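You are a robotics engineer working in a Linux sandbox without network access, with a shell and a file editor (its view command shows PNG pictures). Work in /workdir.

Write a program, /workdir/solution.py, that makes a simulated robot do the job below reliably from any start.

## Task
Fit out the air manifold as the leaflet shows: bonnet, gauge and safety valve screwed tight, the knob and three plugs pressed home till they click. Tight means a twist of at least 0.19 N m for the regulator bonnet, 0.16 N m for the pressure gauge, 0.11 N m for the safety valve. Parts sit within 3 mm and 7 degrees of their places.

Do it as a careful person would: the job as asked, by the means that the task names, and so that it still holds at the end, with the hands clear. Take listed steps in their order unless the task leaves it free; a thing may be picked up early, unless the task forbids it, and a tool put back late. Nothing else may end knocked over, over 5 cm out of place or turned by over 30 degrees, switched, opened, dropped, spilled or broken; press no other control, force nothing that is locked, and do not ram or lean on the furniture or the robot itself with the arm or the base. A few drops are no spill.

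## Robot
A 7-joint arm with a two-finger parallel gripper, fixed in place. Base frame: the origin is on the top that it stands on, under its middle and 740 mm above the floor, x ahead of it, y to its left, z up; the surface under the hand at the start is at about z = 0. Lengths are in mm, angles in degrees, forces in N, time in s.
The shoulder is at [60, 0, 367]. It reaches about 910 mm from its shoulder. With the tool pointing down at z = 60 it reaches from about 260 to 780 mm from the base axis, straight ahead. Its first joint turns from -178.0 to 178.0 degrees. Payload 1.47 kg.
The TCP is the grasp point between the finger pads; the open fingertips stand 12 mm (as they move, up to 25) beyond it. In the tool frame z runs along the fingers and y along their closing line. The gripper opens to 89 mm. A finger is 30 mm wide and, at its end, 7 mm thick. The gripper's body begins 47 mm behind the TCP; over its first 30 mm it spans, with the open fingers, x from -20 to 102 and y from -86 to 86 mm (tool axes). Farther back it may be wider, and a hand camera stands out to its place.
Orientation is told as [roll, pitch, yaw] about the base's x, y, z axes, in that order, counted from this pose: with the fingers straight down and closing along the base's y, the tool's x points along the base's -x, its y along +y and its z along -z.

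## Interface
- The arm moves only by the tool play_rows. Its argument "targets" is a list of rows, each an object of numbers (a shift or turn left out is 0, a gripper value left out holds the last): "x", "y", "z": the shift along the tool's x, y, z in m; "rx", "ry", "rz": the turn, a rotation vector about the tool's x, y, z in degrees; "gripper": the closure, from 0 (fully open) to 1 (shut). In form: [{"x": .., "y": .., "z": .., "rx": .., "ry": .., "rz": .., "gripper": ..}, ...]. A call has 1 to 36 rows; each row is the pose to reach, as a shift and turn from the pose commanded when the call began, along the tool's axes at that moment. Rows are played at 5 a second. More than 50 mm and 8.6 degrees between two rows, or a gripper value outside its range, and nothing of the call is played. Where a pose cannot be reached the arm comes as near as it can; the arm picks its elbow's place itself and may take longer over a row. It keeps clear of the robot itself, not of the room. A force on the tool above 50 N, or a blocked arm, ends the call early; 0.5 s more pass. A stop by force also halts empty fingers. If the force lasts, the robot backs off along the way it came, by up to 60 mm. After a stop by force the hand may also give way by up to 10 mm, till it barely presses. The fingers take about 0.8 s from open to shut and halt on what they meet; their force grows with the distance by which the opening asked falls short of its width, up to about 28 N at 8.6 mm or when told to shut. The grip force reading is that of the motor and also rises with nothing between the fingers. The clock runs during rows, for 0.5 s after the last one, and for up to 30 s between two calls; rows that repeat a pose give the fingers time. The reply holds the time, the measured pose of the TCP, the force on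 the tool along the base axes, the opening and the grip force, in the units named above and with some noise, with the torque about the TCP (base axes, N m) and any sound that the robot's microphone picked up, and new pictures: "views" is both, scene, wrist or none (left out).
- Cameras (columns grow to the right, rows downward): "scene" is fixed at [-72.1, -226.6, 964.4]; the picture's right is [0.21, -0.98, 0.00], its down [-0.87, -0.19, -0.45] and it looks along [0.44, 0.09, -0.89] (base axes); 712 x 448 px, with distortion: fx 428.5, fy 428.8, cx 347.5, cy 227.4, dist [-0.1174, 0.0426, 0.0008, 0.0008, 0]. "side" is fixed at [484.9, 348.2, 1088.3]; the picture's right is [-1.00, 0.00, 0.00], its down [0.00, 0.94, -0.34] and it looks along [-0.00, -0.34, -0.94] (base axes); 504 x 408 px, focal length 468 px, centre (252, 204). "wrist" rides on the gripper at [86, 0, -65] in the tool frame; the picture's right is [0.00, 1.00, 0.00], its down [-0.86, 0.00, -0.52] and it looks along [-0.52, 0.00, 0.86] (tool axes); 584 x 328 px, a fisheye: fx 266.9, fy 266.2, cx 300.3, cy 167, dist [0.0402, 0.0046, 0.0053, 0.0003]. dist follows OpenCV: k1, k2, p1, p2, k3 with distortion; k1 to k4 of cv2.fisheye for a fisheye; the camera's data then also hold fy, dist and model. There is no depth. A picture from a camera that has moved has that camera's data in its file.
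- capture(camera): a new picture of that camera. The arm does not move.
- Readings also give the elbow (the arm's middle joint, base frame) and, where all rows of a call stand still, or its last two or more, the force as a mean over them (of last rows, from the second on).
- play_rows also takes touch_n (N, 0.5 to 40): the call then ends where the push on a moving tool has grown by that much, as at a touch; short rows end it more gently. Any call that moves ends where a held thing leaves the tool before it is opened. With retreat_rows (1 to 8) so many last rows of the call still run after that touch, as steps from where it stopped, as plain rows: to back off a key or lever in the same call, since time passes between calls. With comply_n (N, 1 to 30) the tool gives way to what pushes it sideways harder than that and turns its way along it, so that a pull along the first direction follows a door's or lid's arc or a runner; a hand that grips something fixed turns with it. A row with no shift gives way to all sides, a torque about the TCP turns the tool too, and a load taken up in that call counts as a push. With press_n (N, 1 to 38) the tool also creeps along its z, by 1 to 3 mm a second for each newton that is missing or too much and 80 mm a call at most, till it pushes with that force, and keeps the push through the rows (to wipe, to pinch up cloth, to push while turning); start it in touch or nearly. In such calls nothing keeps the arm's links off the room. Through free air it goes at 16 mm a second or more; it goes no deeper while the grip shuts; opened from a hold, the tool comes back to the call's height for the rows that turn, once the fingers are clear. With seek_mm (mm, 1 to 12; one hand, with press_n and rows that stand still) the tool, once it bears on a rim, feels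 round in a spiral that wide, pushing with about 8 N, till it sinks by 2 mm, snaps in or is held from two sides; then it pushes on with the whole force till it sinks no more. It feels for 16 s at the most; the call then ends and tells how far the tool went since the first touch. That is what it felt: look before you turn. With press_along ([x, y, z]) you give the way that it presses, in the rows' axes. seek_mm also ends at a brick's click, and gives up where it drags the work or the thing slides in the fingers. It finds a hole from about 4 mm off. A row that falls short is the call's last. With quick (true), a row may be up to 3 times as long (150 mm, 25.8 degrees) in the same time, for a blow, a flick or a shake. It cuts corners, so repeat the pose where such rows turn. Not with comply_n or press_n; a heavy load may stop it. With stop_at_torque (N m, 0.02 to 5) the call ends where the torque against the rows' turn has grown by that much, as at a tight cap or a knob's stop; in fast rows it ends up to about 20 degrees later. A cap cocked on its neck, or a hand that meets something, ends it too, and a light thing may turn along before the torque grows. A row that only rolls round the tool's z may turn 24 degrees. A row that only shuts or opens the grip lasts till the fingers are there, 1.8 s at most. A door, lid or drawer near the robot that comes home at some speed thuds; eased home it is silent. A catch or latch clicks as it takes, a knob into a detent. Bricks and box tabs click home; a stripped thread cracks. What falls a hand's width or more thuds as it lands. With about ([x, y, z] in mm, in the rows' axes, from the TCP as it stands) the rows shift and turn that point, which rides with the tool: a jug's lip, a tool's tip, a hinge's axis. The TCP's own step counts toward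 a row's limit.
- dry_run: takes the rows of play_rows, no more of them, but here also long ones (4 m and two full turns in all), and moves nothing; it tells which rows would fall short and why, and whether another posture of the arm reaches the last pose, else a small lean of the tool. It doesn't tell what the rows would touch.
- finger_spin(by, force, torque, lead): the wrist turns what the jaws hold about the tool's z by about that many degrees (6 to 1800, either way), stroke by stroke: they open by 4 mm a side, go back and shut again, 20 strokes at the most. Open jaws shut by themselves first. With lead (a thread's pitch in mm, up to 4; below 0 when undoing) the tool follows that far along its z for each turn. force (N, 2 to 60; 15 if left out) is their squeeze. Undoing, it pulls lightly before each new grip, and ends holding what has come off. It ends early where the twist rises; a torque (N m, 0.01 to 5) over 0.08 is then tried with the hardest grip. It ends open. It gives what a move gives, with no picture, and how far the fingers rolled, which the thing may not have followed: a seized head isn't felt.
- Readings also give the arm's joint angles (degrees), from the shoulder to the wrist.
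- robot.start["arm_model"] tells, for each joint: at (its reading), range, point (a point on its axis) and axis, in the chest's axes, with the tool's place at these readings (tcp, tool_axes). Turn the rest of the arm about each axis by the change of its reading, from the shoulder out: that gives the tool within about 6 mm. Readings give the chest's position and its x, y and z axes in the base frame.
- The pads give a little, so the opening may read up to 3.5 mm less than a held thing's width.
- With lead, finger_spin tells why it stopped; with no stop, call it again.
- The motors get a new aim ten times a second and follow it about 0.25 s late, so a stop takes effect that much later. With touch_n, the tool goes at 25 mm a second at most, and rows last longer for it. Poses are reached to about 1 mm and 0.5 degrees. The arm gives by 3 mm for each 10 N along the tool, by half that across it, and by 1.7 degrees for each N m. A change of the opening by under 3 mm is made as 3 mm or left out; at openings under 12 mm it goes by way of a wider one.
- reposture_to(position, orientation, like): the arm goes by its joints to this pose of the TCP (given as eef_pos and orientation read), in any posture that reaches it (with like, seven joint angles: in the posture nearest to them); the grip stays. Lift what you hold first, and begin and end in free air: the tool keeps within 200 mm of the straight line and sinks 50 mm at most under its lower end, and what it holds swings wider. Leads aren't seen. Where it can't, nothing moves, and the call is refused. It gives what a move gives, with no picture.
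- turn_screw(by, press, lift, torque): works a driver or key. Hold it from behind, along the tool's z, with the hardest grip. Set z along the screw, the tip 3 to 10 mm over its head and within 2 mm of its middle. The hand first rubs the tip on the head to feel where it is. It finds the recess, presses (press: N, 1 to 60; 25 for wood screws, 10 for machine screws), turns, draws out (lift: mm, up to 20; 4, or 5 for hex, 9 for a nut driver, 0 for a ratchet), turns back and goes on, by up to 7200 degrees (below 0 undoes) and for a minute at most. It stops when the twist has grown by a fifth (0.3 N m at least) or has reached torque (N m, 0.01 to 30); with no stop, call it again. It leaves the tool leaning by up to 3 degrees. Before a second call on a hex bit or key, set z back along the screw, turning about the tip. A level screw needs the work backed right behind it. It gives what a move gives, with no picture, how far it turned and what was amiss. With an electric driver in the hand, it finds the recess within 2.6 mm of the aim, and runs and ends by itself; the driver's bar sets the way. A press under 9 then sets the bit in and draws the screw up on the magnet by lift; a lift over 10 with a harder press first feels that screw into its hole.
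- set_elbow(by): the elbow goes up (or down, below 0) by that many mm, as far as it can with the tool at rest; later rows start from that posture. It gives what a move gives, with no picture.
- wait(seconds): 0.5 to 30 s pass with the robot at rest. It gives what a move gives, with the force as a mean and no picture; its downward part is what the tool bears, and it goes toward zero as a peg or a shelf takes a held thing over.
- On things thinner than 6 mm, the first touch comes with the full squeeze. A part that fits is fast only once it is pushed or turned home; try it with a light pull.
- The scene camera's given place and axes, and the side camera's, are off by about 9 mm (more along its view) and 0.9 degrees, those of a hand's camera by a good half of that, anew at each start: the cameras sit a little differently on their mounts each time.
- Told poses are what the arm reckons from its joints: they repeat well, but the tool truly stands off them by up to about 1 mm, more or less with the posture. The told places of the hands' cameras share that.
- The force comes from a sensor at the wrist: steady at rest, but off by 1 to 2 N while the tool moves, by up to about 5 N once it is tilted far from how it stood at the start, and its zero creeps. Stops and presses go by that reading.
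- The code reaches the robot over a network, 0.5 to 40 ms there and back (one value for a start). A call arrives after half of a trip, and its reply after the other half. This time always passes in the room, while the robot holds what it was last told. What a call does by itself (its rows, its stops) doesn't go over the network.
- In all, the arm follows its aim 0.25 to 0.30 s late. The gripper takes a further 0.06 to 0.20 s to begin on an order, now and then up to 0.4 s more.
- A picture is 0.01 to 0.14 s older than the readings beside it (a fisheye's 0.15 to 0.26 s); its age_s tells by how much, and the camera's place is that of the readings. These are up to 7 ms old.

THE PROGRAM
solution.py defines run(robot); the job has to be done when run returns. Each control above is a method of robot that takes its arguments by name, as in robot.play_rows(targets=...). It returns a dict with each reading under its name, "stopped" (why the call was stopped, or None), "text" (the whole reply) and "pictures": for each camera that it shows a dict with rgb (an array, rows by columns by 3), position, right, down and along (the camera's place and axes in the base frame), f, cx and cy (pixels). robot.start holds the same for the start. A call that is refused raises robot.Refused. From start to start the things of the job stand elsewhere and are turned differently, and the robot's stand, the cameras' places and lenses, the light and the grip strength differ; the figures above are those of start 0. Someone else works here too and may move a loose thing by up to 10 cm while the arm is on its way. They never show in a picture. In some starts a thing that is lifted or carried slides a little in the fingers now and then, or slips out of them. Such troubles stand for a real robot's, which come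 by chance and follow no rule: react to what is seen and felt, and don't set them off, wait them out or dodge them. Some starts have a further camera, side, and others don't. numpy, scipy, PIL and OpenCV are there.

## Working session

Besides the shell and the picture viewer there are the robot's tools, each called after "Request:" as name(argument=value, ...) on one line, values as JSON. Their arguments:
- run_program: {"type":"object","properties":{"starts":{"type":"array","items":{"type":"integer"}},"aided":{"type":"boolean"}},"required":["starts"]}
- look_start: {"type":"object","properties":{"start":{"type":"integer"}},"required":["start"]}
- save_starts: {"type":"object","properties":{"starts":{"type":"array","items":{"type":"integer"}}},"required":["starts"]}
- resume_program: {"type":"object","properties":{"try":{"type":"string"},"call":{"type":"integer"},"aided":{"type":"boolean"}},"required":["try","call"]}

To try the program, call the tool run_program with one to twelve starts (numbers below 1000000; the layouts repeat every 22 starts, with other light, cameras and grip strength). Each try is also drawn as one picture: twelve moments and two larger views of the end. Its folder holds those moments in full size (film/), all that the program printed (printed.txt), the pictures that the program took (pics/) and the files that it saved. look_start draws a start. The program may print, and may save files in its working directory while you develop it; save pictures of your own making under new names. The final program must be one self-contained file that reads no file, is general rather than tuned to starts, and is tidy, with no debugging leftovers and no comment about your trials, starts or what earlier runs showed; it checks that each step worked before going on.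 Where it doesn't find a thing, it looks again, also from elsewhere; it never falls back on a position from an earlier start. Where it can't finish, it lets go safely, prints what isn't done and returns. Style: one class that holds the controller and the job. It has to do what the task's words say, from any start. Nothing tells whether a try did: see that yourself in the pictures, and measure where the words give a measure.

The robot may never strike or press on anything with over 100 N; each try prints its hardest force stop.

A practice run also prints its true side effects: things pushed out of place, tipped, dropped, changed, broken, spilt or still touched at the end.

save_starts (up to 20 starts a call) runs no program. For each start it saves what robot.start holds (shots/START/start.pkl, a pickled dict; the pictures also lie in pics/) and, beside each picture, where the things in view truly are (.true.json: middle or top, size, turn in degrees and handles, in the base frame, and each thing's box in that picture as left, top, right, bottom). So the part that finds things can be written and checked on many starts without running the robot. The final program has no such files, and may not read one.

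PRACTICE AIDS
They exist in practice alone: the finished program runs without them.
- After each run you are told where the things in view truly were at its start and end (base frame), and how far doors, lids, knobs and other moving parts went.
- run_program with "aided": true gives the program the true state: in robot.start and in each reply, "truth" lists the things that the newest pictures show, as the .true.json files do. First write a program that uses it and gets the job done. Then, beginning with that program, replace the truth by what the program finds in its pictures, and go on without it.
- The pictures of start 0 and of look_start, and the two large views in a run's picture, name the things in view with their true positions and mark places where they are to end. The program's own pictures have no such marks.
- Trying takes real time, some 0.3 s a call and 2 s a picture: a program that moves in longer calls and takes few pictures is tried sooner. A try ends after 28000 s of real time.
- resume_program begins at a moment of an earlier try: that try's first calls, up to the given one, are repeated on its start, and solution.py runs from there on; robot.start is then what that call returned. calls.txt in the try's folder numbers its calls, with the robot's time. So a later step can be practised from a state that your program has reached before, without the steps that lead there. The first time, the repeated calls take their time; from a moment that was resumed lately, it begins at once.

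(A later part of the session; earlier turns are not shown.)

```bash
cd /workdir; cat src/a_geometry.py src/b_kit.py
```

```text
"""Fit out the air manifold as its leaflet shows.

The hand camera is calibrated on the manifold itself. Each part is found by fitting its shape to
the pictures, taken with a grip that is checked against a model of the bench, stood upright where
it lies, and then felt into its place. Lengths are in mm, angles in degrees, in the base frame.
"""
import contextlib
import functools
import itertools
from types import SimpleNamespace as Record

import cv2
import numpy as np
from scipy.ndimage import map_coordinates
from scipy.optimize import least_squares, minimize
from scipy.spatial.transform import Rotation

# ---------------------------------------------------------------------------------- geometry

EX, EY, UP = np.eye(3)
POINTING_DOWN = np.diag([-1.0, 1.0, -1.0])
RING = np.array([[np.cos(angle), np.sin(angle)] for angle in np.arange(20) * np.pi / 10])


def unit(vector):
    return np.asarray(vector, float) / np.linalg.norm(vector)


def heading(angle):
    return np.array([np.cos(np.radians(angle)), np.sin(np.radians(angle)), 0.0])


def bearing(vector):
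    return np.degrees(np.arctan2(vector[1], vector[0]))


def turn(axis, angle):
    return cv2.Rodrigues(unit(axis) * np.radians(angle))[0]


def turn_vector(rotation):
    return Rotation.from_matrix(rotation).as_rotvec(degrees=True)


def frame_along(axis):
    """Any set of axes whose third one is the given direction."""
    x, y, z = axis
    first = unit([0, z, -y] if abs(x) < 0.9 else [-z, 0, x])
    return np.column_stack([first, np.array([[0, -z, y], [z, 0, -x], [-y, x, 0]]) @ first, axis])


def tool_axes(yaw, pitch=0.0, roll=0.0):
    """The tool pointing down with its camera towards yaw, rolled about that way, then pitched."""
    return turn(UP, yaw + 180) @ POINTING_DOWN @ turn(EX, roll) @ turn(EY, pitch)


def box(centre, size, axes=np.eye(3)):
    return np.r_[centre, np.divide(size, 2), 0, np.ravel(axes)]


def rod(start, end, radius):
    length = np.linalg.norm(np.subtract(end, start))
    axes = frame_along(unit(np.subtract(end, start)))
    return np.r_[np.add(start, end) / 2, radius, radius, length / 2, 1, axes.ravel()]


def clearance(points, solids, enough=30.0):
    """Each point's signed distance to the nearest solid, counted up to enough."""
    solids, gaps = np.asarray(solids), np.full(len(points), float(enough))
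    extents = (np.abs(solids[:, 7:].reshape(-1, 3, 3)) * solids[:, None, 3:6]).sum(2) + enough
    columns = np.ascontiguousarray(points.T)
    near = ((solids[:, :3] - extents < columns.max(1)) & (solids[:, :3] + extents > columns.min(1))).all(1)
    for solid, extent in zip(solids[near], extents[near]):
        close = np.flatnonzero((np.abs(columns - solid[:3, None]) < extent[:, None]).all(0))
        if len(close):
            local = np.abs(solid[7:].reshape(3, 3).T @ (columns[:, close] - solid[:3, None]))
            beyond = np.array([np.hypot(local[0], local[1]), local[2]]) - solid[4:6, None] if solid[6] \
                else local - solid[3:6, None]
            gap = np.sqrt((np.maximum(beyond, 0) ** 2).sum(0)) + np.minimum(beyond.max(0), 0)
            gaps[close] = np.minimum(gaps[close], gap)
    return gaps


def skin(low, high, step):
    """Points on the faces of a box."""
    lines = [np.linspace(a, b, int(np.ceil(abs(b - a) / step)) + 1) for a, b in zip(low, high)]
    grid = np.stack(np.meshgrid(*lines), -1).reshape(-1, 3)
    return grid[((grid == low) | (grid == high)).any(1)]


def outlines(solid, longest=70):
    """The solid cut into short pieces, each given by points whose convex hull it is."""
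    counts = np.ceil(2 * solid[3:6] / longest).astype(int)
    section = RING if solid[6] else np.array([[-1, -1], [-1, 1], [1, 1], [1, -1]])
    if solid[6]:
        counts[:2] = 1
    piece = np.vstack([np.c_[section, np.full(len(section), end)] for end in (-1, 1)])
    cells = 2 * np.indices(counts).reshape(3, -1).T + 1 - counts
    return solid[:3] + (cells[:, None] + piece) * solid[3:6] / counts @ solid[7:].reshape(3, 3).T


# ---------------------------------------------------------------------------------- the robot

SHOULDER = np.array([60.0, 0.0, 367.0])
UPPER_ARM, FOREARM = np.array([52.5, 0, 293]), np.array([-77.5, 0, 342.5])
WRIST_OFFSET, HAND_LENGTH = np.array([-76.0, 0, 97]), 149.9
FLANGE_TO_TOOL = np.diag([-1.0, -1.0, 1.0])
JOINT_LOW = np.array([-172, -112, -172, 2, -170, -90, -173])
JOINT_HIGH = np.array([172, 114, 172, 179, 170, 130, 173])
FULL_OPENING = 89.0
# The arm gives by so many mm for each N along the tool.
ARM_GIVE = 0.3
STAND = [box([-3, 40.5, 85], [274, 345, 30]), rod([0, 0, 0], [0, 0, 70], 122),
         rod([-105, 168, 100], [-105, 168, 1100], 30)]
COLUMN = rod([60, 0, 100], [60, 0, 430], 68)


def forward(joints):
    """The tool's position and axes, and the arm's line from the shoulder to the hand."""
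    axes, line = np.eye(3), [SHOULDER]
    for index, angle in enumerate(np.radians(joints)):
        c, s = np.cos(angle), np.sin(angle)
        axes = axes @ ([[c, 0, s], [0, 1, 0], [-s, 0, c]] if index % 2 else [[c, -s, 0], [s, c, 0], [0, 0, 1]])
        if index == 2:
            line += [SHOULDER + axes[:, 2] * UPPER_ARM[2], SHOULDER + axes @ UPPER_ARM]
        elif index == 3:
            line += [line[-1] + axes @ (FOREARM * [1, 0, 0.25]), line[-1] + axes @ FOREARM]
        elif index == 5:
            line += [line[-1] + axes @ (WRIST_OFFSET * EX), line[-1] + axes @ WRIST_OFFSET]
    return line[-1] + axes[:, 2] * HAND_LENGTH, axes @ FLANGE_TO_TOOL, np.array(line)


def postures(position, axes):
    """Elbow-up joint angles that give this pose of the tool; near the base also with the elbow swung aside."""
    flange = axes @ FLANGE_TO_TOOL
    upper, fore = np.linalg.norm(UPPER_ARM), np.linalg.norm(FOREARM)
    offset = np.arctan2(*UPPER_ARM[::2]) - np.arctan2(*FOREARM[::2])

    def about(vectors, angle, first, second):
        turned, c, s = np.array(vectors, float), np.cos(angle), np.sin(angle)
        turned[first], turned[second] = c * vectors[first] - s * vectors[second], s * vectors[first] + c * vectors[second]
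        return turned

    def solve(last, third):
        ones = np.ones_like(last)
        x, y = (flange @ about(np.outer(way, ones), -last, 0, 1) for way in (EX, EY))
        wrist = (position - flange[:, 2] * (HAND_LENGTH + WRIST_OFFSET[2]) - SHOULDER)[:, None] - x * WRIST_OFFSET[0]
        cosine = ((wrist ** 2).sum(0) - upper ** 2 - fore ** 2) / (2 * upper * fore)
        fourth = np.arccos(np.where(np.abs(cosine) < 1, cosine, np.nan)) + offset
        reach = about(UPPER_ARM[:, None] + about(np.outer(FOREARM, ones), fourth, 2, 0), third, 0, 1)
        squared = wrist[0] ** 2 + wrist[1] ** 2 - reach[1] ** 2
        out = np.sqrt(np.where(squared > 0, squared, np.nan))
        first = np.arctan2(wrist[1], wrist[0]) - np.arctan2(reach[1], out)
        second = np.arctan2(out, wrist[2]) - np.arctan2(reach[0], reach[2])
        side, ahead = (about(about(about(about(np.outer(way, ones), fourth, 2, 0), third, 0, 1), second, 2, 0), first, 0, 1)
                       for way in (EY, UP))
        fifth = np.arctan2(-(y * np.cross(side, ahead, axis=0)).sum(0), (y * side).sum(0))
        sixth = np.arctan2(-(x * ahead).sum(0), flange[:, 2] @ ahead)
        return np.degrees(np.c_[first, second, third, fourth, fifth, sixth, last]), (y * ahead).sum(0)

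    swings = [0, 35, -35, 60, -60] if np.linalg.norm((position - SHOULDER - 200 * axes[:, 2])[:2]) < 290 else [0]
    last, third = (grid.ravel() for grid in np.meshgrid(np.radians(np.arange(-175, 176, 2.5)), np.radians(swings)))
    miss = solve(last, third)[1]
    at = np.flatnonzero((miss[:-1] * miss[1:] < 0) & (third[:-1] == third[1:]))
    found, miss = solve(last[at] + np.radians(2.5) * miss[at] / (miss[at] - miss[at + 1]), third[at])
    return list(found[(np.abs(miss) < 0.01) & (found > JOINT_LOW).all(1) & (found < JOINT_HIGH).all(1)])


def closure(opening):
    return float(np.clip(1 - opening / FULL_OPENING, 0, 1))


def fingertip(opening):
    """How far the fingertips stand beyond the TCP."""
    return np.sqrt(55 ** 2 - (35.465 - (FULL_OPENING - opening) / 2) ** 2) - 30.04


def finger_boxes(opening):
    """Corners of the boxes that make up the finger on the tool's +y side."""
    y, z = opening / 2, fingertip(opening)
    return [([-15, y, z - 10], [15, y + 7, z]), ([-15, y, z - 42], [15, y + 8, z - 10]),
            ([-10, y + 8, z - 42], [10, y + 14, z - 10]), ([-15, y + 4, z - 54], [15, y + 18, z - 40]),
            ([-15, y + 10, z - 68], [15, y + 33, z - 52]), ([-13, 30, -95], [13, y / 1.5 + 58, z - 66])]


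@functools.lru_cache(maxsize=None)
def hand_points(opening, step=5):
    """The hand's surface in the tool frame, and which of its points are on the fingers."""
    finger = np.vstack([skin(low, high, step * (1 if index < 3 else 2.5))
                        for index, (low, high) in enumerate(finger_boxes(opening))])
    body = np.vstack([skin(low, high, 3 * step) for low, high in [
        ([-25, -52, -85], [25, 52, -47]), ([-38, -48, -160], [38, 48, -85]), ([-58, -17, -121], [-35, 17, -82]),
        ([75, -13, -101], [99, 13, -67]), ([99, -13, -98], [113, 13, -80]), ([38, -10, -128], [90, 10, -95]),
        ([-15, -68, -200], [15, -45, -155])]])
    points = np.vstack([finger, finger * [1, -1, 1], body])
    return points, (np.arange(len(points)) < 2 * len(finger)) & (points[:, 2] > fingertip(opening) - 43)


@functools.lru_cache(maxsize=None)
def closing_points(width, slack):
    """Like hand_points, for the hand both open by the slack and shut on the width."""
    (points, on_finger), (shut, on_shut) = hand_points(round(width + slack)), hand_points(round(width + 0.6))
    pads = shut[on_shut & (np.abs(shut[:, 1]) < width / 2 + 1)]
    return np.vstack([points, pads]), np.r_[on_finger, np.ones(len(pads), bool)]


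def arm_gap(joints, hand, solids):
    """The least room between the arm's links and the solids, the hand or the arm's own column."""
    line = forward(joints)[2]
    upper, fore = np.linspace(line[0], line[1], 5), np.linspace(line[3], line[4], 6)
    wrist = np.array([line[4], line[5], line[6]])
    balls = np.vstack([upper[1:], line[2], fore, wrist])
    radii = np.r_[[65] * 5, [52] * 6, [50] * 3]
    own = [COLUMN, rod(line[0], line[1], 65)]
    return min((np.minimum(clearance(balls, solids, 100), balls[:, 2]) - radii).min(),
               clearance(wrist, own, 100).min() - 50,
               clearance(hand, own + [rod(line[3], fore[-2], 45)]).min())


# ---------------------------------------------------------------------------------- the kit

# The manifold's frame: its origin is on the bench under the regulator boss, x runs along the body.
BODY_LENGTH, BODY_WIDTH, BODY_TOP, BODY_MIDDLE = 305, 54, 34, 122
BOSS_TOP, FITTING_TOP = 46, 62
GAUGE_PORT, VALVE_PORT, FITTINGS = 70, 130, (175, 215, 255)
# Round edges of the manifold as (x, z, radius).
RIMS = np.array([(0, BOSS_TOP, 16.4), (0, BOSS_TOP, 6.8), (GAUGE_PORT, BODY_TOP, 6.8), (VALVE_PORT, BODY_TOP, 6.8)]
                + [(x, FITTING_TOP, 11.2) for x in FITTINGS])

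# Each part as round sections (from, to, radius, paint) along its axis, from its foot as it is fitted.
SECTIONS = {
    "poppet": [(0, 36, 6, "yellow")],
    "piston": [(0, 16, 14, "light"), (16, 26, 6, "light")],
    "spring": [(0, 28, 10, "green")],
    "seat": [(0, 9, 6.3, "grey"), (9, 18, 12, "grey")],
    "bonnet": [(0, 31, 22.3, "dark"), (31, 72, 19, "dark"), (72, 84, 5.7, "yellow")],
    "knob": [(0, 20, 19.5, "red")],
    "gauge": [(0, 10, 6, "yellow"), (10, 21, 8, "yellow"), (21, 40.5, 22, "dark"), (40.5, 41, 20.5, "light")],
    "valve": [(0, 10, 6, "yellow"), (10, 26.5, 11.5, "yellow"), (26.5, 46, 8, "yellow"), (46, 52, 9.5, "red")],
    "plug": [(0, 16, 4, "grey"), (16, 39, 9, "yellow")],
}
# How the parts can come to rest: the rise of the axis above the level.
RESTS = {"poppet": (90, 0), "piston": (90, 0), "spring": (90, 0), "seat": (90, -90, 32, 0), "bonnet": (-5, 90),
         "knob": (90, 0), "gauge": (90, 37, 0, -90), "valve": (-4,), "plug": (0, -90)}
# The paints by which parts are found: the smallest patch in square mm, and what it may be.
TELLTALES = {"grey": (260, ("seat", "piston", "gauge", "bonnet")), "green": (100, ("spring",)),
             "red": (450, ("knob",)), "yellow": (65, ("poppet", "plug", "valve"))}
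# The sections by which each part may be held.
HOLDS = {"poppet": (0,), "piston": (0,), "spring": (0,), "seat": (1, 0), "bonnet": (1,), "knob": (0,),
         "gauge": (2,), "valve": (1,), "plug": (1,)}
# The height of each part's foot where it misses its place, where it has gone in, and where it is home.
FEET = {"poppet": (46, 22, 22), "piston": (58, 46, 46), "spring": (72, 62, 62), "seat": (90, 81, 81),
        "bonnet": (46, 39, 34.5), "knob": (118.5, 106.5, 105.3), "gauge": (34, 30, 24), "valve": (34, 30, 24),
        "plug": (62, 51, 45.5)}
# The leaflet's steps, each with its place along the manifold.
STEPS = [(kind, 0) for kind in ("poppet", "piston", "spring", "seat", "bonnet", "knob")] \
    + [("gauge", GAUGE_PORT), ("valve", VALVE_PORT)] + [("plug", x) for x in FITTINGS]
STACKED, PRESSED = ("poppet", "piston", "spring", "seat"), ("knob", "plug")
# The twist in N m at which each screwed part is tight, and the threads' pitch.
TIGHT, PITCH = {"bonnet": 0.19, "gauge": 0.16, "valve": 0.11}, 1.5
# The force in N that clicks a pressed part home.
PUSH = 37
# These cannot be stood up for a new grip, so they go in from a slanted one.
SLENDER = ("valve", "plug")
# Where a part is tried round the middle of its place, nearest first.
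PROBES = sorted((1.25 * (a * heading(0) + b * heading(60)) for a in range(-3, 4) for b in range(-3, 4) if abs(a + b) < 4),
                key=lambda offset: (np.linalg.norm(offset).round(1), bearing(offset) % 120, bearing(offset)))
BLOCK_SIZES = ((230, 50, 24), (200, 50, 18))
LEAFLET_WIDTH, LEAFLET_DEPTH, LEAFLET_HEIGHT = 420, 193, 266
# The kit's stretch of the bench in the manifold's frame: x from and to, y from and to towards the leaflet.
KIT_X, KIT_Y = (-460, 585), (-300, 345)


def length_of(kind):
    return SECTIONS[kind][-1][1]


def paint_of(kind):
    return next(paint for paint, (_, kinds) in TELLTALES.items() if kind in kinds)


def part_at(kind, middle, axis):
    return Record(kind=kind, middle=np.array(middle, float), axis=np.array(axis, float), match=0.0, sight=0.0, views=[])


def along(part, height):
    """The point on a part's axis so far from its foot."""
    return part.middle + part.axis * (height - length_of(part.kind) / 2)


def standing(kind, foot):
    return part_at(kind, foot + UP * length_of(kind) / 2, UP)


def resting(kind, spot, yaw, rise):
    """The part at rest on the bench with its middle over a spot."""
    axis = heading(yaw) * np.cos(np.radians(rise)) + UP * np.sin(np.radians(rise))
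    low = min((end - length_of(kind) / 2) * axis[2] - radius * np.cos(np.radians(rise))
              for *ends, radius, _ in SECTIONS[kind] for end in ends)
    return part_at(kind, [spot[0], spot[1], -low], axis)


def part_solids(part):
    axes = frame_along(part.axis).ravel()
    return [np.r_[along(part, (a + b) / 2), radius, radius, (b - a) / 2, 1, axes] for a, b, radius, _ in SECTIONS[part.kind]]


def part_shapes(part):
    """The part's faces as (outline, paint); upright pale sides take on the bench's colour, so their tops count apart."""
    ring, shapes = RING @ frame_along(part.axis)[:, :2].T, []
    for a, b, radius, paint in SECTIONS[part.kind]:
        ends = [along(part, a) + radius * ring, along(part, b) + radius * ring]
        if paint in ("grey", "light") and abs(part.axis[2]) > 0.8 and b - a > 1:
            shapes += [(np.vstack(ends), "shaded"), (ends[int(part.axis[2] > 0)], paint)]
        else:
            shapes.append((np.vstack(ends), paint))
    return shapes


def block_solid(size, x, y, yaw):
    return box([x, y, size[2] / 2], size, turn(UP, yaw))


def leaflet_face(x, y, yaw):
    """The printed face, given the middle of its lower edge and the way in which it leans back."""
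    slope = LEAFLET_DEPTH * heading(yaw) + LEAFLET_HEIGHT * UP
    axes = np.column_stack([heading(yaw - 90), unit(slope), np.cross(heading(yaw - 90), unit(slope))])
    return box([x, y, 0] + slope / 2, [LEAFLET_WIDTH, np.linalg.norm(slope), 2], axes)
```

```bash
cd /workdir; cat src/c_vision.py src/cc_grips.py
```

```text
# ---------------------------------------------------------------------------------- pictures

def project(view, points):
    """Pixels of points in a view."""
    local = (points - view.origin) @ view.axes
    out, k = np.hypot(local[..., 0], local[..., 1]) + 1e-9, view.dist
    angle = np.arctan2(out, local[..., 2])
    if view.fisheye:
        radius = angle * (1 + k[0] * angle ** 2 + k[1] * angle ** 4 + k[2] * angle ** 6 + k[3] * angle ** 8)
    else:
        slope = np.tan(np.minimum(angle, 1.0))
        radius = slope * (1 + k[0] * slope ** 2 + k[1] * slope ** 4)
    return local[..., :2] * (np.minimum(radius, 9) / out)[..., None] * view.focal + view.centre


def rays(view, pixels):
    """Directions in which a view's pixels look."""
    flat, k = (pixels - view.centre) / view.focal, view.dist
    radius = np.linalg.norm(flat, axis=-1) + 1e-9
    t = radius
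    for _ in range(8):
        t = radius / (1 + k[0] * t ** 2 + k[1] * t ** 4 + view.fisheye * (k[2] * t ** 6 + k[3] * t ** 8))
    angle = t if view.fisheye else np.arctan(t)
    return np.concatenate([flat * (np.sin(angle) / radius)[..., None], np.cos(angle)[..., None]], -1) @ view.axes.T


def on_level(view, pixels, height):
    """Where a view's pixels meet the level plane at this height."""
    ways = rays(view, pixels)
    return view.origin + ways * ((height - view.origin[2]) / np.minimum(ways[..., 2:], -1e-3))


def sample(image, pixels):
    """An image's values at pixels, zero outside it."""
    return map_coordinates(image, [pixels[..., 1], pixels[..., 0]], order=1)


def shadow_of(view, solids, margin=0):
    """The pixels that the solids cover."""
    mask = np.zeros(view.rgb.shape[:2], np.uint8)
    for solid in solids:
        pieces = outlines(solid)
        offsets = pieces - view.origin
        ahead = offsets @ view.axes[:, 2] > 0.1 * np.linalg.norm(offsets, axis=-1)
        for pixels, shown in zip(np.round(project(view, pieces)).astype(np.int32), ahead):
            if shown.sum() > 2:
                cv2.fillConvexPoly(mask, cv2.convexHull(pixels[shown]), 1)
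    return cv2.dilate(mask, np.ones((2 * margin + 1,) * 2, np.uint8)) > 0


def hidden_pixels(view, margin):
    """The pixels that show the robot itself, or lie outside the lens."""
    line = forward(view.joints)[2]
    solids = STAND + [COLUMN, rod(line[0], line[1], 70)]
    position, axes = view.tool
    for (low, high), side in itertools.product(finger_boxes(view.opening), ([1, 1, 1], [1, -1, 1])):
        solids.append(box(position + axes @ (np.add(low, high) / 2 * side), np.subtract(high, low), axes))
    rows, columns = np.indices(view.rgb.shape[:2])
    outside = view.fisheye & (np.hypot(columns - view.centre[0], rows - view.centre[1]) > 1.1 * view.focal[0])
    return shadow_of(view, solids, margin) | outside


def tones(view):
    """Per pixel: log brightness, log red over green and log green over blue, against the bench's."""
    rgb = cv2.GaussianBlur(view.rgb.astype(np.float32), (0, 0), 0.6) + 3
    tone = np.log(np.stack([rgb.mean(2), rgb[..., 0] / rgb[..., 1], rgb[..., 1] / rgb[..., 2]], -1))
    rows, columns = np.indices(tone.shape[:2])[:, ::4, ::4]
    spots = on_level(view, np.stack([columns, rows], -1), 0)
    coarse = tone[::4, ::4]
    near = ~view.hidden[::4, ::4] & (np.linalg.norm(spots - [400, 0, 0], axis=-1) < 600)
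    brown = near & (coarse[..., 1] > 0.04) & (coarse[..., 2] > 0.04) & (coarse[..., 1:].sum(-1) > 0.25)
    tone -= np.median(coarse[brown] if brown.sum() > 100 else coarse.reshape(-1, 3), axis=0)
    for darkest, blurs in [(-9, (40, 50, 50)), (-1.1, (14, 24, 24)), (-0.7, (10, 16, 16))]:
        wooden = np.exp(-0.5 * (cv2.blur(tone[..., 1:], (3, 3)) ** 2).sum(-1) / 0.045 ** 2) \
            * ~view.hidden * (tone[..., 0] > darkest)
        for channel, blur in enumerate(blurs):
            tone[..., channel] -= cv2.GaussianBlur(tone[..., channel] * wooden, (0, 0), blur) \
                / (cv2.GaussianBlur(wooden, (0, 0), blur) + 0.03)
    return tone


def paints(view):
    """For each paint, how much each pixel speaks for it (up to 1) or against it (down to -1)."""
    bright, red, yellow = np.moveaxis(tones(view), -1, 0)
    warm = red + yellow
    grey = np.minimum.reduce([(0.1 * np.abs(bright).clip(0, 0.7) - warm - 0.17) / 0.08, (warm + 0.8) / 0.1,
                              (0.3 - np.abs(red - yellow - 0.08)) / 0.1])
    maps = {"yellow": np.minimum((yellow - 0.36) / 0.2, (0.45 - np.abs(red - 0.1)) / 0.1),
            "red": (red - 0.45) / 0.25, "green": np.minimum((-red - 0.25) / 0.15, (yellow - red - 0.4) / 0.2),
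            "blue": (-warm - 0.85) / 0.25, "grey": grey, "shaded": grey.clip(-0.25),
            "light": np.minimum(grey, (bright + 0.2) / 0.2),
            "dark": np.maximum(np.minimum(grey, (0.6 - bright) / 0.3), (-bright - 0.6) / 0.2),
            "brown": np.minimum.reduce([(warm - 0.11) / 0.07, (0.55 - warm) / 0.1, (0.2 - np.abs(red - yellow)) / 0.05])}
    return {paint: values.clip(-1, 1) * ~view.hidden for paint, values in maps.items()}


def draw(view, shapes, corner, size, zoom):
    """Which of the shapes, counted from 1, each pixel of an enlarged window shows."""
    canvas = np.zeros(size, np.uint8)
    for index in np.argsort([-np.linalg.norm(points.mean(0) - view.origin) for points, _ in shapes]):
        pixels = (project(view, shapes[index][0]) - corner + 0.5) * zoom - 0.5
        cv2.fillConvexPoly(canvas, cv2.convexHull(np.round(pixels * 16).astype(np.int32)), int(index) + 1, shift=4)
    return canvas


def scorer(views, middle, reach, zoom=3):
    """A function that tells how many square mm of these views shapes near a point explain."""
    windows = []
    for view in views:
        scale = view.focal[0] / np.linalg.norm(middle - view.origin)
        centre, half = project(view, middle), int(1.25 * reach * scale) + 3
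        corner, side = np.round(centre) - half, int(2 * half * zoom)
        warp = np.c_[np.eye(2) / zoom, corner + 0.5 / zoom - 0.5]
        maps = {paint: cv2.warpAffine(values, warp, (side, side), flags=cv2.INTER_LINEAR | cv2.WARP_INVERSE_MAP)
                for paint, values in view.paints.items()}
        windows.append((view, corner, (side, side), maps, 1 / (scale * zoom) ** 2 / len(views)))

    def score(shapes, share=False):
        total = area = 0.0
        for view, corner, size, maps, weight in windows:
            canvas = draw(view, shapes, corner, size, zoom)
            for index, (_, paint) in enumerate(shapes):
                total += weight * maps[paint][canvas == index + 1].sum()
            area += weight * np.count_nonzero(canvas)
        return total / max(area, 1e-9) if share else total

    return score


def climb(score, start, steps):
    """The nearby values with the best score, and that score."""
    simplex = np.vstack([start, start + np.diag(steps)])
    result = minimize(lambda values: -score(values), start, method="Nelder-Mead",
                      options={"initial_simplex": simplex, "xatol": 0.1, "fatol": 0.5, "maxfev": 60 * len(start)})
    return result.x, -result.fun


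def reach_of(kinds):
    return max(map(length_of, kinds)) * 0.75 + 15


def bulk_of(part):
    return np.average([solid[:3] for solid in part_solids(part)], 0,
                      [(b - a) * radius ** 2 for a, b, radius, _ in SECTIONS[part.kind]])


def fit_resting(kinds, views, spot):
    """Of the kinds, given with their odds, the one and the pose that best explain what the last view shows at spot."""
    rough, fine = scorer(views, spot, reach_of(kinds), 1.5), scorer(views, spot, reach_of(kinds))
    pixel, trials, fits = project(views[-1], spot), [], []
    for kind in kinds:
        for rise in RESTS[kind]:
            guesses = []
            for yaw in range(0, 360, 20) if abs(rise) < 90 else [0]:
                part = resting(kind, spot, yaw, rise)
                place = on_level(views[-1], pixel, bulk_of(part)[2]) + part.middle - bulk_of(part)
                guesses.append((rough(part_shapes(resting(kind, place, yaw, rise))), kind, rise, *place[:2], yaw))
            trials += [max(guesses)] + [guess for guess in guesses if abs(guess[-1] - max(guesses)[-1]) == 180]
    for _, kind, rise, *start in sorted(trials, key=lambda trial: trial[0] * (1 + 0.3 * (trial[2] == RESTS[trial[1]][0])))[-5:]:
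        free = 2 if abs(rise) == 90 else 3
        values, score = climb(lambda v: fine(part_shapes(resting(kind, v, v[-1], rise))), start[:free], [2, 2, 8][:free])
        part = resting(kind, values, values[-1], rise)
        part.score = score * kinds[kind] * (1.03 if rise == RESTS[kind][0] else 1)
        part.match = fine(part_shapes(part), True)
        fits.append(part)
    return max(fits, key=lambda part: part.score)


def fit_freely(kinds, views, spot):
    """Like fit_resting, from two views or more, for a part that may lean or be up on something."""
    paint = paint_of(next(iter(kinds)))
    line = np.array([on_level(views[-1], project(views[-1], spot), height) for height in range(4, 110, 2)])
    evidence = sum(sample(cv2.GaussianBlur(view.paints[paint], (0, 0), 5), project(view, line)) for view in views[:-1])
    place = line[np.argmax(evidence - line[:, 2] / 1000)]
    rough, fine = scorer(views, place, reach_of(kinds), 1.5), scorer(views, place, reach_of(kinds))
    ways = [UP, -UP] + [unit(heading(yaw) + slope * UP) for yaw in range(0, 360, 30) for slope in (-0.6, 0, 0.6)]
    trials = [part_at(kind, place - bulk_of(part_at(kind, np.zeros(3), way)), way) for kind in kinds for way in ways]
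    fits = []
    for trial in sorted(trials, key=lambda part: rough(part_shapes(part)))[-3:]:
        frame = frame_along(trial.axis)

        def posed(values):
            return part_at(trial.kind, values[:3], unit(frame @ [values[3] / 50, values[4] / 50, 1]))

        values, score = climb(lambda v: fine(part_shapes(posed(v))), np.r_[trial.middle, 0, 0], [2, 2, 3, 8, 8])
        part = posed(values)
        part.score, part.match = score * kinds[part.kind], fine(part_shapes(part), True)
        fits.append(part)
    return max(fits, key=lambda part: part.score)


def bore_shown(views, knob, end):
    """How much the views speak for the knob's dark bore being at this end of its axis, 1 or -1."""
    middle, ring = knob.middle + end * knob.axis * length_of("knob") / 2, RING @ frame_along(knob.axis)[:, :2].T
    total = 0.0
    for view in views:
        if end * knob.axis @ unit(view.origin - middle) > 0.2:
            face, bore = (np.median(sample(view.rgb[..., 0] + 8.0, project(view, middle + radius * ring))) for radius in (12, 3))
            total += np.log(face / bore) - 0.22
    return total


def fit_leaflet(views, places):
    """The leaflet's (x, y, yaw) that best covers white and is bordered by the bench, and that score."""
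    across, up = np.meshgrid(np.linspace(-1, 1, 41), np.linspace(-1, 1, 21))
    edge = np.linspace(-1, 1, 30)
    inside = np.c_[across.ravel(), up.ravel(), np.zeros(across.size)]
    border = np.r_[np.c_[edge, -np.ones(30)], np.c_[np.ones(30), edge], np.c_[-np.ones(30), edge]]
    outward = np.repeat([[0, -1], [1, 0], [-1, 0]], 30, 0)
    whites = [cv2.blur(view.paints["light"], (3, 3)) for view in views]

    def score(place):
        face = leaflet_face(*place)
        bands = [np.c_[border * face[3:5] + outward * offset, np.zeros(90)] for offset in (-25, -12, -4, 4, 12, 25)]
        points = face[:3] + np.vstack([inside * face[3:6]] + bands) @ face[7:].reshape(3, 3).T
        white = np.mean([sample(image, project(view, points)) for view, image in zip(views, whites)], 0)
        steps = white[len(inside):].reshape(2, 3, 3, 30).mean((1, 3))
        return 1000 * (white[:len(inside)].mean() + 2 * (steps[0] - steps[1]).sum())

    return max((climb(score, np.array(place), [15, 15, 4]) for place in sorted(places, key=score)[-3:]),
               key=lambda result: result[1])


def fit_blocks(views, middle):
    """The wooden blocks that these views show round a point."""
    grid, places = level_grid(middle, 510, 5.0, 16), []
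    pixels = [project(view, grid) for view in views]
    weights = [sample((~view.hidden).astype(np.float32), at) * (300 / np.linalg.norm(grid - view.origin, axis=-1)) ** 4
               for view, at in zip(views, pixels)]
    evidence = sum(weight * sample(view.paints["brown"], at) for view, at, weight in zip(views, pixels, weights))
    evidence /= sum(weights) + 0.2
    taken = STAND
    for _ in BLOCK_SIZES:
        evidence[clearance(grid.reshape(-1, 3), taken).reshape(evidence.shape) < 8] = -1
        place, yaw = find_slab(evidence, grid, *np.mean(BLOCK_SIZES, 0)[:2])[1:]
        taken = [block_solid(BLOCK_SIZES[-1], *place[:2], yaw)]
        clearest = np.argsort([-weight[clearance(grid.reshape(-1, 3), taken).reshape(weight.shape) < 25].min()
                               for weight in weights])[:4]
        score = scorer([views[index] for index in clearest], place, 150, 1.5)
        places.append([climb(lambda v: score([(piece, "brown") for piece in outlines(block_solid(size, *v))]),
                             np.r_[place[:2], yaw], [4, 4, 2]) for size in BLOCK_SIZES])
    if places[0][1][1] + places[1][0][1] > places[0][0][1] + places[1][1][1]:
        places.reverse()
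    return [block_solid(size, *fits[index][0]) for index, (size, fits) in enumerate(zip(BLOCK_SIZES, places))]


def patches(view, paint, smallest):
    """Where on the bench the view shows patches of a paint of at least so many square mm, largest first."""
    mask = (view.paints[paint] > 0).astype(np.uint8)
    mask = cv2.morphologyEx(mask, cv2.MORPH_CLOSE if paint == "green" else cv2.MORPH_OPEN, np.ones((3, 3), np.uint8))
    _, _, stats, centres = cv2.connectedComponentsWithStats(mask)
    spots = on_level(view, centres[1:], 15)
    areas = stats[1:, cv2.CC_STAT_AREA] * (np.linalg.norm(spots - view.origin, axis=1) / view.focal[0]) ** 2
    return [spots[index] for index in np.argsort(-areas) if smallest < areas[index] < 7000]


def without(view, gone, behind=False):
    """The view with no evidence in some pixels, and with none against a paint in some others."""
    kept = {paint: np.where(behind, values.clip(0), values) * ~gone for paint, values in view.paints.items()}
    return Record(**{**vars(view), "paints": kept, "hidden": view.hidden | gone})


def sight(view, part):
    """How well a view shows a part's place: 1 for all of it from 200 mm above."""
    points = np.vstack([shape for shape, _ in part_shapes(part)])
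    way = view.origin - part.middle
    shown = sample((~view.hidden).astype(np.float32), project(view, points)).mean()
    return shown ** 3 * 200 / np.linalg.norm(way) * unit(way)[2]


def match(view, part):
    """How much of a part's outline has the right paint in a view, from -1 to 1."""
    return scorer([view], part.middle, reach_of([part.kind]))(part_shapes(part), True)


def level_grid(middle, reach, step, height):
    line = np.arange(-reach, reach + step / 2, step)
    x, y = np.meshgrid(middle[0] + line, middle[1] + line)
    return np.stack([x, y, np.full_like(x, height)], -1)


def find_slab(evidence, grid, length, width):
    """The rectangle with most evidence inside and least around it: (score up to 1, middle, yaw)."""
    step = grid[0, 1, 0] - grid[0, 0, 0]
    offsets = level_grid([0, 0], step * np.ceil((length / 2 + 25) / step), step, 0)
    best = (-np.inf, None, None)
    for yaw in np.arange(0, 180, 2.0):
        beyond = np.maximum(np.abs(offsets @ heading(yaw)) - length / 2, np.abs(offsets @ heading(yaw + 90)) - width / 2)
        inside = np.clip(0.5 - beyond / step, 0, 1)
        around = np.clip(0.5 - (beyond - 20) / step, 0, 1) - inside
        kernel = (inside / inside.sum() - around / around.sum()) / 2
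        scores = cv2.filter2D(evidence.astype(np.float32), -1, kernel.astype(np.float32), borderType=cv2.BORDER_CONSTANT)
        at = np.unravel_index(scores.argmax(), scores.shape)
        if scores[at] > best[0]:
            best = (float(scores[at]), grid[at] * [1, 1, 0], yaw)
    return best


def rim_points(origin, yaw, count=36):
    """Points round each of the manifold's rims."""
    ring = np.array([heading(angle) for angle in np.arange(0, 360, 360 / count)])
    return origin + (RIMS[:, :1] * heading(yaw) + RIMS[:, 1:2] * UP)[:, None] + RIMS[:, 2, None, None] * ring


def rim_normals(pixels):
    along = np.roll(pixels, -1, 1) - np.roll(pixels, 1, 1)
    return along[..., ::-1] * [1, -1] / np.linalg.norm(along, axis=-1, keepdims=True)


def match_rims(view, pixels, reach):
    """The shifted and scaled copy of the rims' pixels that lies best on edges of the picture."""
    image = cv2.GaussianBlur(np.log(view.rgb.astype(np.float32) + 20), (0, 0), 1.2)
    slopes = np.stack([cv2.Sobel(image, -1, 1, 0), cv2.Sobel(image, -1, 0, 1)], -1) * ~view.hidden[..., None, None]
    angles = np.arange(8) * np.pi / 8
    edges = np.minimum(np.linalg.norm(slopes @ np.array([np.cos(angles), np.sin(angles)]), axis=2), 1.5)
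    edges = np.pad(edges - np.roll(edges, 4, -1), ((1, 1), (1, 1), (0, 0)))
    normals = rim_normals(pixels).reshape(-1, 2)
    facing = np.round(np.arctan2(normals[:, 1], normals[:, 0]) * 8 / np.pi).astype(int) % 8
    shifts = level_grid([0, 0], reach, 1.0, 0)[..., :2].reshape(-1, 1, 2)
    best = (-np.inf, None)
    for scale in np.arange(0.92, 1.081, 0.01):
        trial = view.centre + (pixels.reshape(-1, 2) - view.centre) * scale + shifts
        at = np.clip(np.round(trial).astype(int) + 1, 0, np.array(edges.shape[1::-1]) - 1)
        scores = edges[at[..., 1], at[..., 0], facing].mean(1)
        if scores.max() > best[0]:
            best = (scores.max(), trial[scores.argmax()].reshape(pixels.shape))
    return best[1]


def snap_rims(view, pixels, reach):
    """The nearest strong edges across the rims: (their pixels, the normals, which ones were seen)."""
    image = cv2.GaussianBlur(view.rgb.astype(np.float32), (0, 0), 0.6)
    normals, steps = rim_normals(pixels), np.arange(-reach - 0.5, reach + 0.51, 0.125)
    across = pixels[..., None, :] + normals[..., None, :] * steps[:, None]
    colours = np.stack([sample(image[..., channel], across) for channel in range(3)], -1)
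    jumps = np.linalg.norm(colours[..., 8:, :] - colours[..., :-8, :], axis=-1) * np.exp(-0.3 * (steps[4:-4] / reach) ** 2)
    at = jumps.argmax(-1)
    in_view = (sample((~view.hidden).astype(np.float32), pixels) > 0.99).all(1, keepdims=True)
    seen = in_view & (jumps.max(-1) > 8) & (at > 0) & (at < jumps.shape[-1] - 1)
    return pixels + normals * steps[4:-4][at][..., None], normals, seen


# ---------------------------------------------------------------------------------- grips

def pad_spot(down, bite, width, share=0.5):
    """A point part way along the pad's level section so far above its lowest corner, in the tool frame."""
    across, deep = unit([abs(down[0]) + 1e-9, down[2]])
    reach = share * min(30, bite / across)
    return np.array([np.copysign(15 - reach, down[0]), 0, fingertip(width) - (bite - reach * across) / deep])


def contact_length(held, start, end, width):
    """How much of a stretch of a held part's axis lies well between the pads."""
    x, _, z = along(held, np.arange(start + 0.25, end, 0.5)[:, None]).T
    return 0.5 * np.count_nonzero((np.abs(x) < 14.3) & (z < fingertip(width) - 0.7) & (z > fingertip(width) - 34))


def grips_across(part):
    """Ways to hold a part by its sides: the tool's axes, the part in the tool frame, and a cost."""
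    side = unit(np.cross(part.axis, UP)) if abs(part.axis[2]) < 0.9999 else EY
    frame = np.column_stack([np.cross(side, -part.axis), side, -part.axis])
    balance = (bulk_of(part) - along(part, 0)) @ part.axis
    for spin, slant in itertools.product(range(0, 360, 15), range(-150, 151, 10)):
        axes = frame @ turn(UP, spin) @ turn(EY, slant)
        down, axis = -axes[2], axes.T @ part.axis
        if down[2] < 0.45:
            continue
        for start, end, radius, _ in (SECTIONS[part.kind][index] for index in HOLDS[part.kind]):
            for height in np.arange(start - 10, end + 11, 2 if end - start < 30 else 3):
                room = along(part, height)[2] - 1.6 - abs(down[1]) * (radius + 11)
                bite = min(7 + 4 * np.hypot(*part.axis[:2]), np.floor(2 * room / np.hypot(down[0], down[2])) / 2)
                if bite < 3:
                    continue
                spot = pad_spot(down, bite, 2 * radius, 0.75 if part.axis[2] < -0.9 else 0.5)
                held = part_at(part.kind, spot + axis * (length_of(part.kind) / 2 - height), axis)
                contact = contact_length(held, start, end, 2 * radius)
                if contact >= 4:
                    cost = 0.3 * np.degrees(np.arccos(min(1, down[2]))) + 40 * abs(down[1]) + 3 * max(0, 6 - bite) \
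                        + 7 * max(0, min(10, 0.75 * (end - start)) - contact) + 0.5 * max(0, 20 - contact) \
                        + 2 * max(0, 3 - room + bite) * abs(part.axis[2]) + 0.1 * (end - height) \
                        + 0.5 * np.linalg.norm(np.cross(part.axis, UP)) * abs(height - balance)
                    yield Record(axes=axes, held=held, width=2 * radius, slant=slant, cost=cost)


def grips_lengthwise(part):
    """Ways to hold a lying part by its ends, for one that lies too close beside something."""
    if abs(part.axis[2]) > 0.6 or length_of(part.kind) > FULL_OPENING - 20:
        return
    outline = np.vstack([shape for shape, _ in part_shapes(part)]) - part.middle
    for side, skew, pitch in itertools.product((90, -90), range(-35, 36, 7), (0, 20, -20, 40)):
        axes = tool_axes(bearing(part.axis) + side + skew, pitch)
        low, high = outline[np.argmin(outline @ axes[:, 1])], outline[np.argmax(outline @ axes[:, 1])]
        width = np.ceil((high - low) @ axes[:, 1])
        for shift in range(-10, 11, 2) if pitch == 0 else [0]:
            spot = pad_spot(-axes[2], min(part.middle[2] - 2, 11), width) + shift * EX - (low + high) @ axes[:, 1] / 2 * EY
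            held = part_at(part.kind, spot, axes.T @ part.axis)
            ends = max(abs(along(held, end)[0]) for end in (0, length_of(part.kind)))
            if ends < 14.5:
                yield Record(axes=axes, held=held, width=width, slant=None, cost=35 + 0.5 * (abs(pitch) + abs(skew)) + ends)


def clear_of_hand(grip):
    """Whether a held part touches the hand nowhere but at the pads."""
    points, on_finger = closing_points(grip.width, 10)
    return (clearance(points, part_solids(grip.held)) > np.where(on_finger, -0.05, 4)).all()


def pitches_for(grip, rise):
    """The tool's axes, short of a turn about the vertical, that give a held part this rise."""
    if grip.slant is None:
        return [grip.axes] if abs(rise) < 45 else []
    pitches = {grip.slant + side * (90 - rise) for side in (1, -1)}
    return [tool_axes(0, pitch) for pitch in pitches if abs(pitch) < 63]
```

```bash
cd /workdir; cat src/d_motion.py
```

```text
class ManifoldFitter:
    """Controls the arm and fits out the manifold. A step that fails raises RuntimeError."""

    def __init__(self, robot):
        self.robot = robot
        self.read(robot.start)
        self.position, self.axes = self.measured
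        picture = robot.start["pictures"]["wrist"]
        camera = self.picture_axes(picture)
        self.told_mount = camera.T @ (picture["position"] - self.position), self.axes.T @ camera
        self.mount_error = np.zeros(6)
        self.origin = self.yaw = None
        self.side = None
        self.leaflet, self.bounds, self.blocks, self.loose, self.fitted = [], [], [], [], []
        self.done = 0
        self.hold = self.way_out = self.way_back = None
        self.views, self.bad_grips = [], []

    # ------------------------------------------------------------------------------ moving

    def read(self, reply):
        self.reply = reply
        self.measured = (np.array(reply["eef_pos"], float),
                         Rotation.from_euler("xyz", reply["orientation"], degrees=True).as_matrix() @ POINTING_DOWN)
        self.joints = np.array(reply["joint angles"], float)
        self.opening = float(reply["grip_width"])
        return reply

    def rows_to(self, poses):
        rows = []
        for position, axes in poses:
            values = np.r_[self.axes.T @ (position - self.position) / 1000, turn_vector(self.axes.T @ axes)]
            rows.append(dict(zip(("x", "y", "z", "rx", "ry", "rz"), values.tolist())))
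        return rows

    def play(self, poses, opening=None, **options):
        """Plays one row for each pose and tells why it stopped."""
        rows = self.rows_to(poses)
        if opening is not None:
            rows[0]["gripper"] = closure(opening)
        return self.send(rows, *poses[-1], **options)

    def send(self, rows, position, axes, **options):
        """Plays rows that end at this pose, keeps track of the commanded pose and tells why it stopped."""
        try:
            stopped = self.read(self.robot.play_rows(targets=rows, **options))["stopped"] or ""
        except self.robot.Refused as refusal:
            raise RuntimeError(refusal) from refusal
        if "on the row's line" in stopped:
            way = unit(position - self.position)
            self.position, self.axes = self.position + way * (way @ (self.measured[0] - self.position)), axes
        elif stopped:
            self.position, self.axes = self.measured
        elif np.linalg.norm(self.measured[0] - position) > 15 or "out of reach" in self.reply["text"] \
                or "would meet" in self.reply["text"]:
            self.position, self.axes = self.measured
            raise RuntimeError("the arm fell short")
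        else:
            self.position, self.axes = position, axes
        return stopped

    def line_to(self, position, axes, step):
        swing = turn_vector(self.axes.T @ axes)
        count = int(max(1, np.ceil(np.linalg.norm(position - self.position) / step), np.ceil(np.linalg.norm(swing) / 8)))
        return [(self.position + (position - self.position) * part,
                 self.axes @ Rotation.from_rotvec(swing * part, degrees=True).as_matrix())
                for part in np.arange(1, count + 1) / count]

    def move(self, position, axes=None, step=30, opening=None):
        """Goes in a straight line through free air."""
        poses = self.line_to(position, self.axes if axes is None else axes, step)
        for first in range(0, len(poses), 36):
            stopped = self.play(poses[first:first + 36], opening)
            if stopped:
                raise RuntimeError(stopped)

    def feel(self, position, force, step=5):
        """Goes slowly in a straight line and tells whether it touched something on the way."""
        stopped = self.play(self.line_to(position, self.axes, step)[:36], touch_n=force)
        if stopped and "as much as was asked" not in stopped:
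            raise RuntimeError(stopped)
        return bool(stopped)

    def grip(self, opening):
        self.play([(self.position, self.axes)], opening)

    def solids(self, but=None):
        """Everything known to stand on the bench; all below the leaflet's top till that is found."""
        if not self.leaflet:
            return STAND + [box([0, 0, 0], [4000, 4000, 2 * LEAFLET_HEIGHT])]
        parts = [solid for part in self.loose + self.fitted if part is not but for solid in part_solids(part)]
        return STAND + self.manifold_solids() + self.leaflet + self.bounds + self.blocks + parts

    def manifold_solids(self):
        axes = turn(UP, self.yaw)
        return [box(self.at(BODY_MIDDLE, 0, BODY_TOP / 2), [BODY_LENGTH, BODY_WIDTH, BODY_TOP], axes),
                box(self.at(BODY_MIDDLE, 0, 5), [BODY_LENGTH + 44, 22, 10], axes)] + \
            [rod(self.at(x, 0, 0), self.at(x, 0, z), radius) for x, z, radius in RIMS[[0, 4, 5, 6]]]

    def at(self, x, y, z):
        """A point given in the manifold's frame."""
        return self.origin + turn(UP, self.yaw) @ np.array([x, y, z], float)

    def free_air(self, joints, solids):
        """The least room round the arm, the hand and what it holds in this posture."""
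        position, axes, _ = forward(joints)
        points = hand_points(round(self.opening), 10)[0]
        if self.hold:
            points = np.vstack([points] + [shape[::2] for shape, _ in part_shapes(self.hold.held)])
        points = position + points @ axes.T
        return min(points[:, 2].min(), clearance(points, solids).min(), arm_gap(joints, points, solids))

    def route_to(self, goal):
        """Postures, from the present one to the goal, between which the joints can turn in step."""
        solids, start = self.solids(), self.joints
        ends = [(end, self.free_air(end, solids) - 3) for end in (start, goal)]

        @functools.lru_cache(maxsize=None)
        def clear(a, b):
            line = np.linspace(a, b, int(np.abs(np.subtract(b, a)).max() / 2.5) + 3)[1:]
            return all(self.free_air(joints, solids) >= min([22] + [gap + np.abs(joints - end).max() / 3 for end, gap in ends])
                       for joints in itertools.chain(line[::5], line))

        def escapes(joints):
            position, axes, _ = forward(joints)
            lifted = [other for way in (UP, -axes[:, 2]) for length in (60, 150)
                      for other in postures(position + way * length, axes) if np.abs(other - joints).max() < 60]
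            hubs = [np.array([joints[0], lean, 0, bend, 0, 180 - lean - bend, joints[6]]) for lean, bend in ((-5, 105), (-35, 120))]
            return [[]] + [[other] for other in lifted] + [[joints + share * (hub - joints)] for hub in hubs for share in (0.3, 0.6, 1)] \
                + [[other, hub] for other in lifted[:1] + lifted[-1:] for hub in hubs]

        routes = [[start, *out, *back[::-1], goal] for out, back in itertools.product(escapes(start), escapes(goal))]
        for route in sorted(routes, key=lambda route: (np.abs(np.diff(route, axis=0))[:, :6].max(1) + 15).sum()):
            legs = [(tuple(a), tuple(b)) for a, b in zip(route, route[1:])]
            if all(clear(*leg) for leg in [legs[0], legs[-1], *legs]):
                return route
        return None

    def travel(self, route):
        """Follows a route of postures."""
        for a, b in zip(route, route[1:]):
            legs = int(np.ceil(np.abs((b - a) / [60, 60, 60, 60, 100, 100, 120]).max()))
            for joints in np.linspace(a, b, max(legs, 1) + 1)[1:]:
                self.reposture(joints)

    def reposture(self, joints, halvings=2):
        """Goes to a posture; where that is refused, in shorter legs and at last in a straight line."""
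        position, axes, _ = forward(joints)
        orientation = Rotation.from_matrix(axes @ POINTING_DOWN).as_euler("xyz", degrees=True)
        try:
            reply = self.robot.reposture_to(position=position.tolist(), orientation=orientation.tolist(),
                                            like=joints.tolist())
        except self.robot.Refused:
            if np.abs(joints - self.joints).max() < 20 or not halvings:
                return self.move(position, axes)
            self.reposture((self.joints + joints) / 2, halvings - 1)
            return self.reposture(joints, halvings - 1)
        self.position, self.axes = position, axes
        if self.read(reply)["stopped"]:
            self.position, self.axes = self.measured
            raise RuntimeError(reply["stopped"])

    def effort(self, joints):
        """How far and how awkward a posture is, in degrees."""
        return np.abs((joints - self.joints) * [1, 1, 0, 1, 1, 1, 0.7]).max() + self.strain(joints)

    @staticmethod
    def strain(joints):
        return max(0, abs(joints[4]) - 90) + 2 * max(0, 15 - abs(joints[5])) + 2 * max(0, abs(joints[6]) - 155) \
            + 2 * max(0, 30 - joints[3]) + 2 * max(0, joints[3] - 165) + 20 * (joints[5] < 0) + 0.4 * abs(joints[2])

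    # ------------------------------------------------------------------------------ looking

    @staticmethod
    def picture_axes(picture):
        return Rotation.from_matrix(np.column_stack([picture[key] for key in ("right", "down", "along")])).as_matrix()

    def aim(self, view, mount_error):
        """Sets a hand camera's view to where the camera truly was."""
        view.origin = view.told[0] + view.told[1] @ mount_error[:3]
        view.axes = view.told[1] @ cv2.Rodrigues(np.radians(mount_error[3:]))[0]

    def make_view(self, picture, on_hand):
        axes = self.picture_axes(picture)
        view = Record(rgb=np.asarray(picture["rgb"]), origin=np.array(picture["position"], float), axes=axes,
                      focal=np.array([picture["f"], picture.get("fy", picture["f"])]),
                      centre=np.array([picture["cx"], picture["cy"]]), dist=picture.get("dist", np.zeros(5)),
                      fisheye=picture.get("model") == "fisheye",
                      tool=self.measured, joints=self.joints, opening=self.opening)
        if on_hand:
            view.told = self.measured[0] + axes @ self.told_mount[0], axes
            self.aim(view, self.mount_error)
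        view.hidden = hidden_pixels(view, 4 if self.mount_error.any() or not on_hand else 22)
        view.paints = paints(view)
        return view

    def snap(self):
        """Takes a picture with the hand camera once the arm is at rest."""
        self.read(self.robot.wait(seconds=0.5))
        view = self.make_view(self.robot.capture(camera="wrist")["pictures"]["wrist"], True)
        if not self.blocks:
            self.views.append(view)
        return view

    def look(self, target, distance, lean=0, towards=None, spin=None, half_turns=True):
        """A view of a point, leaning about so far towards one bearing and spun to another; None if there is no way."""
        solids, options = self.solids(), []
        screens = STAND + [COLUMN] + self.leaflet + [solid for part in self.fitted for solid in part_solids(part)]
        offset, mount = self.told_mount[0] + self.mount_error[:3], self.told_mount[1]
        for tilt, way, roll, extra in itertools.product((0, 15, 30, 45), range(0, 360, 45), range(0, 360, 30), (0, 60, 130)):
            if tilt == 0 and way:
                continue
            along = turn(heading(way - 90), tilt) @ -UP
            down = unit(heading(roll + (spin or 0)) - along * (along @ heading(roll + (spin or 0))))
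            camera = np.column_stack([np.cross(down, along), down, along])
            wished = turn(heading((towards or 0) - 90), lean) @ -UP
            period = 180 if half_turns else 360
            cost = 5 * np.degrees(np.arccos(min(1, along @ wished))) + 2 * extra \
                + (0 if spin is None else 3 * min(roll % period, -roll % period))
            options.append((cost, target - along * (distance + extra) - camera @ offset, camera @ mount.T, along))
        options.sort(key=lambda option: option[0])
        found = []
        for cost, position, axes, along in options:
            if found and cost > min(found, key=lambda entry: entry[0])[0]:
                break
            sight = target - along * np.linspace(40, distance, 12)[:, None]
            for joints in postures(position, axes):
                if self.free_air(joints, solids) > 20 and clearance(sight, screens).min() > 5:
                    found.append((cost + self.effort(joints), joints))
        for _, joints in sorted(found, key=lambda entry: entry[0])[:6]:
            route = self.route_to(joints)
            if route:
                with contextlib.suppress(RuntimeError):
                    self.travel(route)
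                    return self.snap()
        return None

    def find_manifold(self):
        """Finds the blue body from above, and which of its ends has the brass boss."""
        views = [self.make_view(picture, name == "wrist") for name, picture in self.robot.start["pictures"].items()]
        grid = level_grid([350, 0], 650, 6.0, BODY_TOP)
        evidence = np.sum([sample(view.paints["blue"], project(view, grid)).clip(-0.3, 1) for view in views], 0)
        first = find_slab(evidence.clip(-1, 1), grid, BODY_LENGTH, BODY_WIDTH)[1:]
        self.move(self.position + UP * max(10, LEAFLET_HEIGHT + 70 - self.position[2]), opening=FULL_OPENING)
        for middle, yaw in [first] + [(450 * heading(way), way + 90) for way in (0, 45, -45, 90, -90)]:
            for _ in range(3):
                view = self.look(middle, 430, spin=yaw + 90)
                if not view:
                    break
                grid = level_grid(middle, 330, 3.0, BODY_TOP - 6)
                score, seen, yaw = find_slab(sample(view.paints["blue"], project(view, grid)), grid, BODY_LENGTH, BODY_WIDTH)
                if score < 0.25:
                    break
                settled, middle = np.linalg.norm(seen - middle) < 90, seen
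                if settled and score > 0.5:
                    ends = [level_grid(middle + BODY_MIDDLE * heading(yaw + end), 15, 2.0, BOSS_TOP) for end in (180, 0)]
                    brass = [np.percentile(sample(tones(view)[..., 2], project(view, end)), 80) for end in ends]
                    self.yaw = yaw + 180 * (brass[1] > brass[0])
                    self.origin = middle - BODY_MIDDLE * heading(self.yaw)
                    return
        raise RuntimeError("the manifold was not found")

    def adjust(self, marks, softness):
        """Fits the camera's mounting and the manifold's place to marks; returns their median miss."""
        def misses(values):
            points = rim_points(values[6:9], values[9])
            terms = [values[:3] / 7, values[3:6] / 0.5, values[8:9] * 3]
            for view, pixels, normals, seen in marks:
                self.aim(view, values[:6])
                terms.append(((project(view, points) - pixels) * normals).sum(-1)[seen] / softness)
            return np.concatenate(terms)

        def loss(squares):
            soft = np.array([np.log1p(squares), 1 / (1 + squares), -1 / (1 + squares) ** 2]) * 0.2
            soft[:, :7] = [squares[:7], np.ones(7), np.zeros(7)]
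            return soft

        result = least_squares(misses, np.r_[self.mount_error, self.origin, self.yaw], loss=loss)
        self.mount_error, self.origin, self.yaw = result.x[:6], result.x[6:9], result.x[9]
        for view in self.views:
            self.aim(view, self.mount_error)
        return np.median(np.abs(result.fun[7:])) * softness

    def calibrate_on(self, views):
        """Calibrates on these views of the manifold; returns the rims' median miss in pixels."""
        marks = []
        for view in views:
            pixels = match_rims(view, project(view, rim_points(self.origin, self.yaw)), 24)
            marks.append((view, *snap_rims(view, pixels, 2.5)))
            self.adjust(marks, 1.5)
        for reach in (4, 2.5, 1.5, 1.5):
            points = rim_points(self.origin, self.yaw)
            miss = self.adjust([(view, *snap_rims(view, project(view, points), reach)) for view in views], reach / 4)
        for view in self.views:
            view.hidden = hidden_pixels(view, 4)
        return miss

    def calibrate(self):
        """Looks at the manifold from several sides to learn its place and the camera's mounting."""
        views = []
        for distance in (215, 250):
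            for x, lean, towards, spin in [(122, 0, 0, 90), (122, 0, 0, -90), (215, 15, 0, 0), (215, 30, 90, -90),
                                           (122, 30, -90, 90), (30, 30, 180, 180), (30, 0, 0, 30)]:
                views.append(self.look(self.at(x, 0, 45), distance, lean, self.yaw + towards, self.yaw + spin, False))
            views = list(filter(None, views))
            if len(views) > 3 and self.calibrate_on(views) < 0.5:
                return
        raise RuntimeError("the hand camera could not be calibrated")
```

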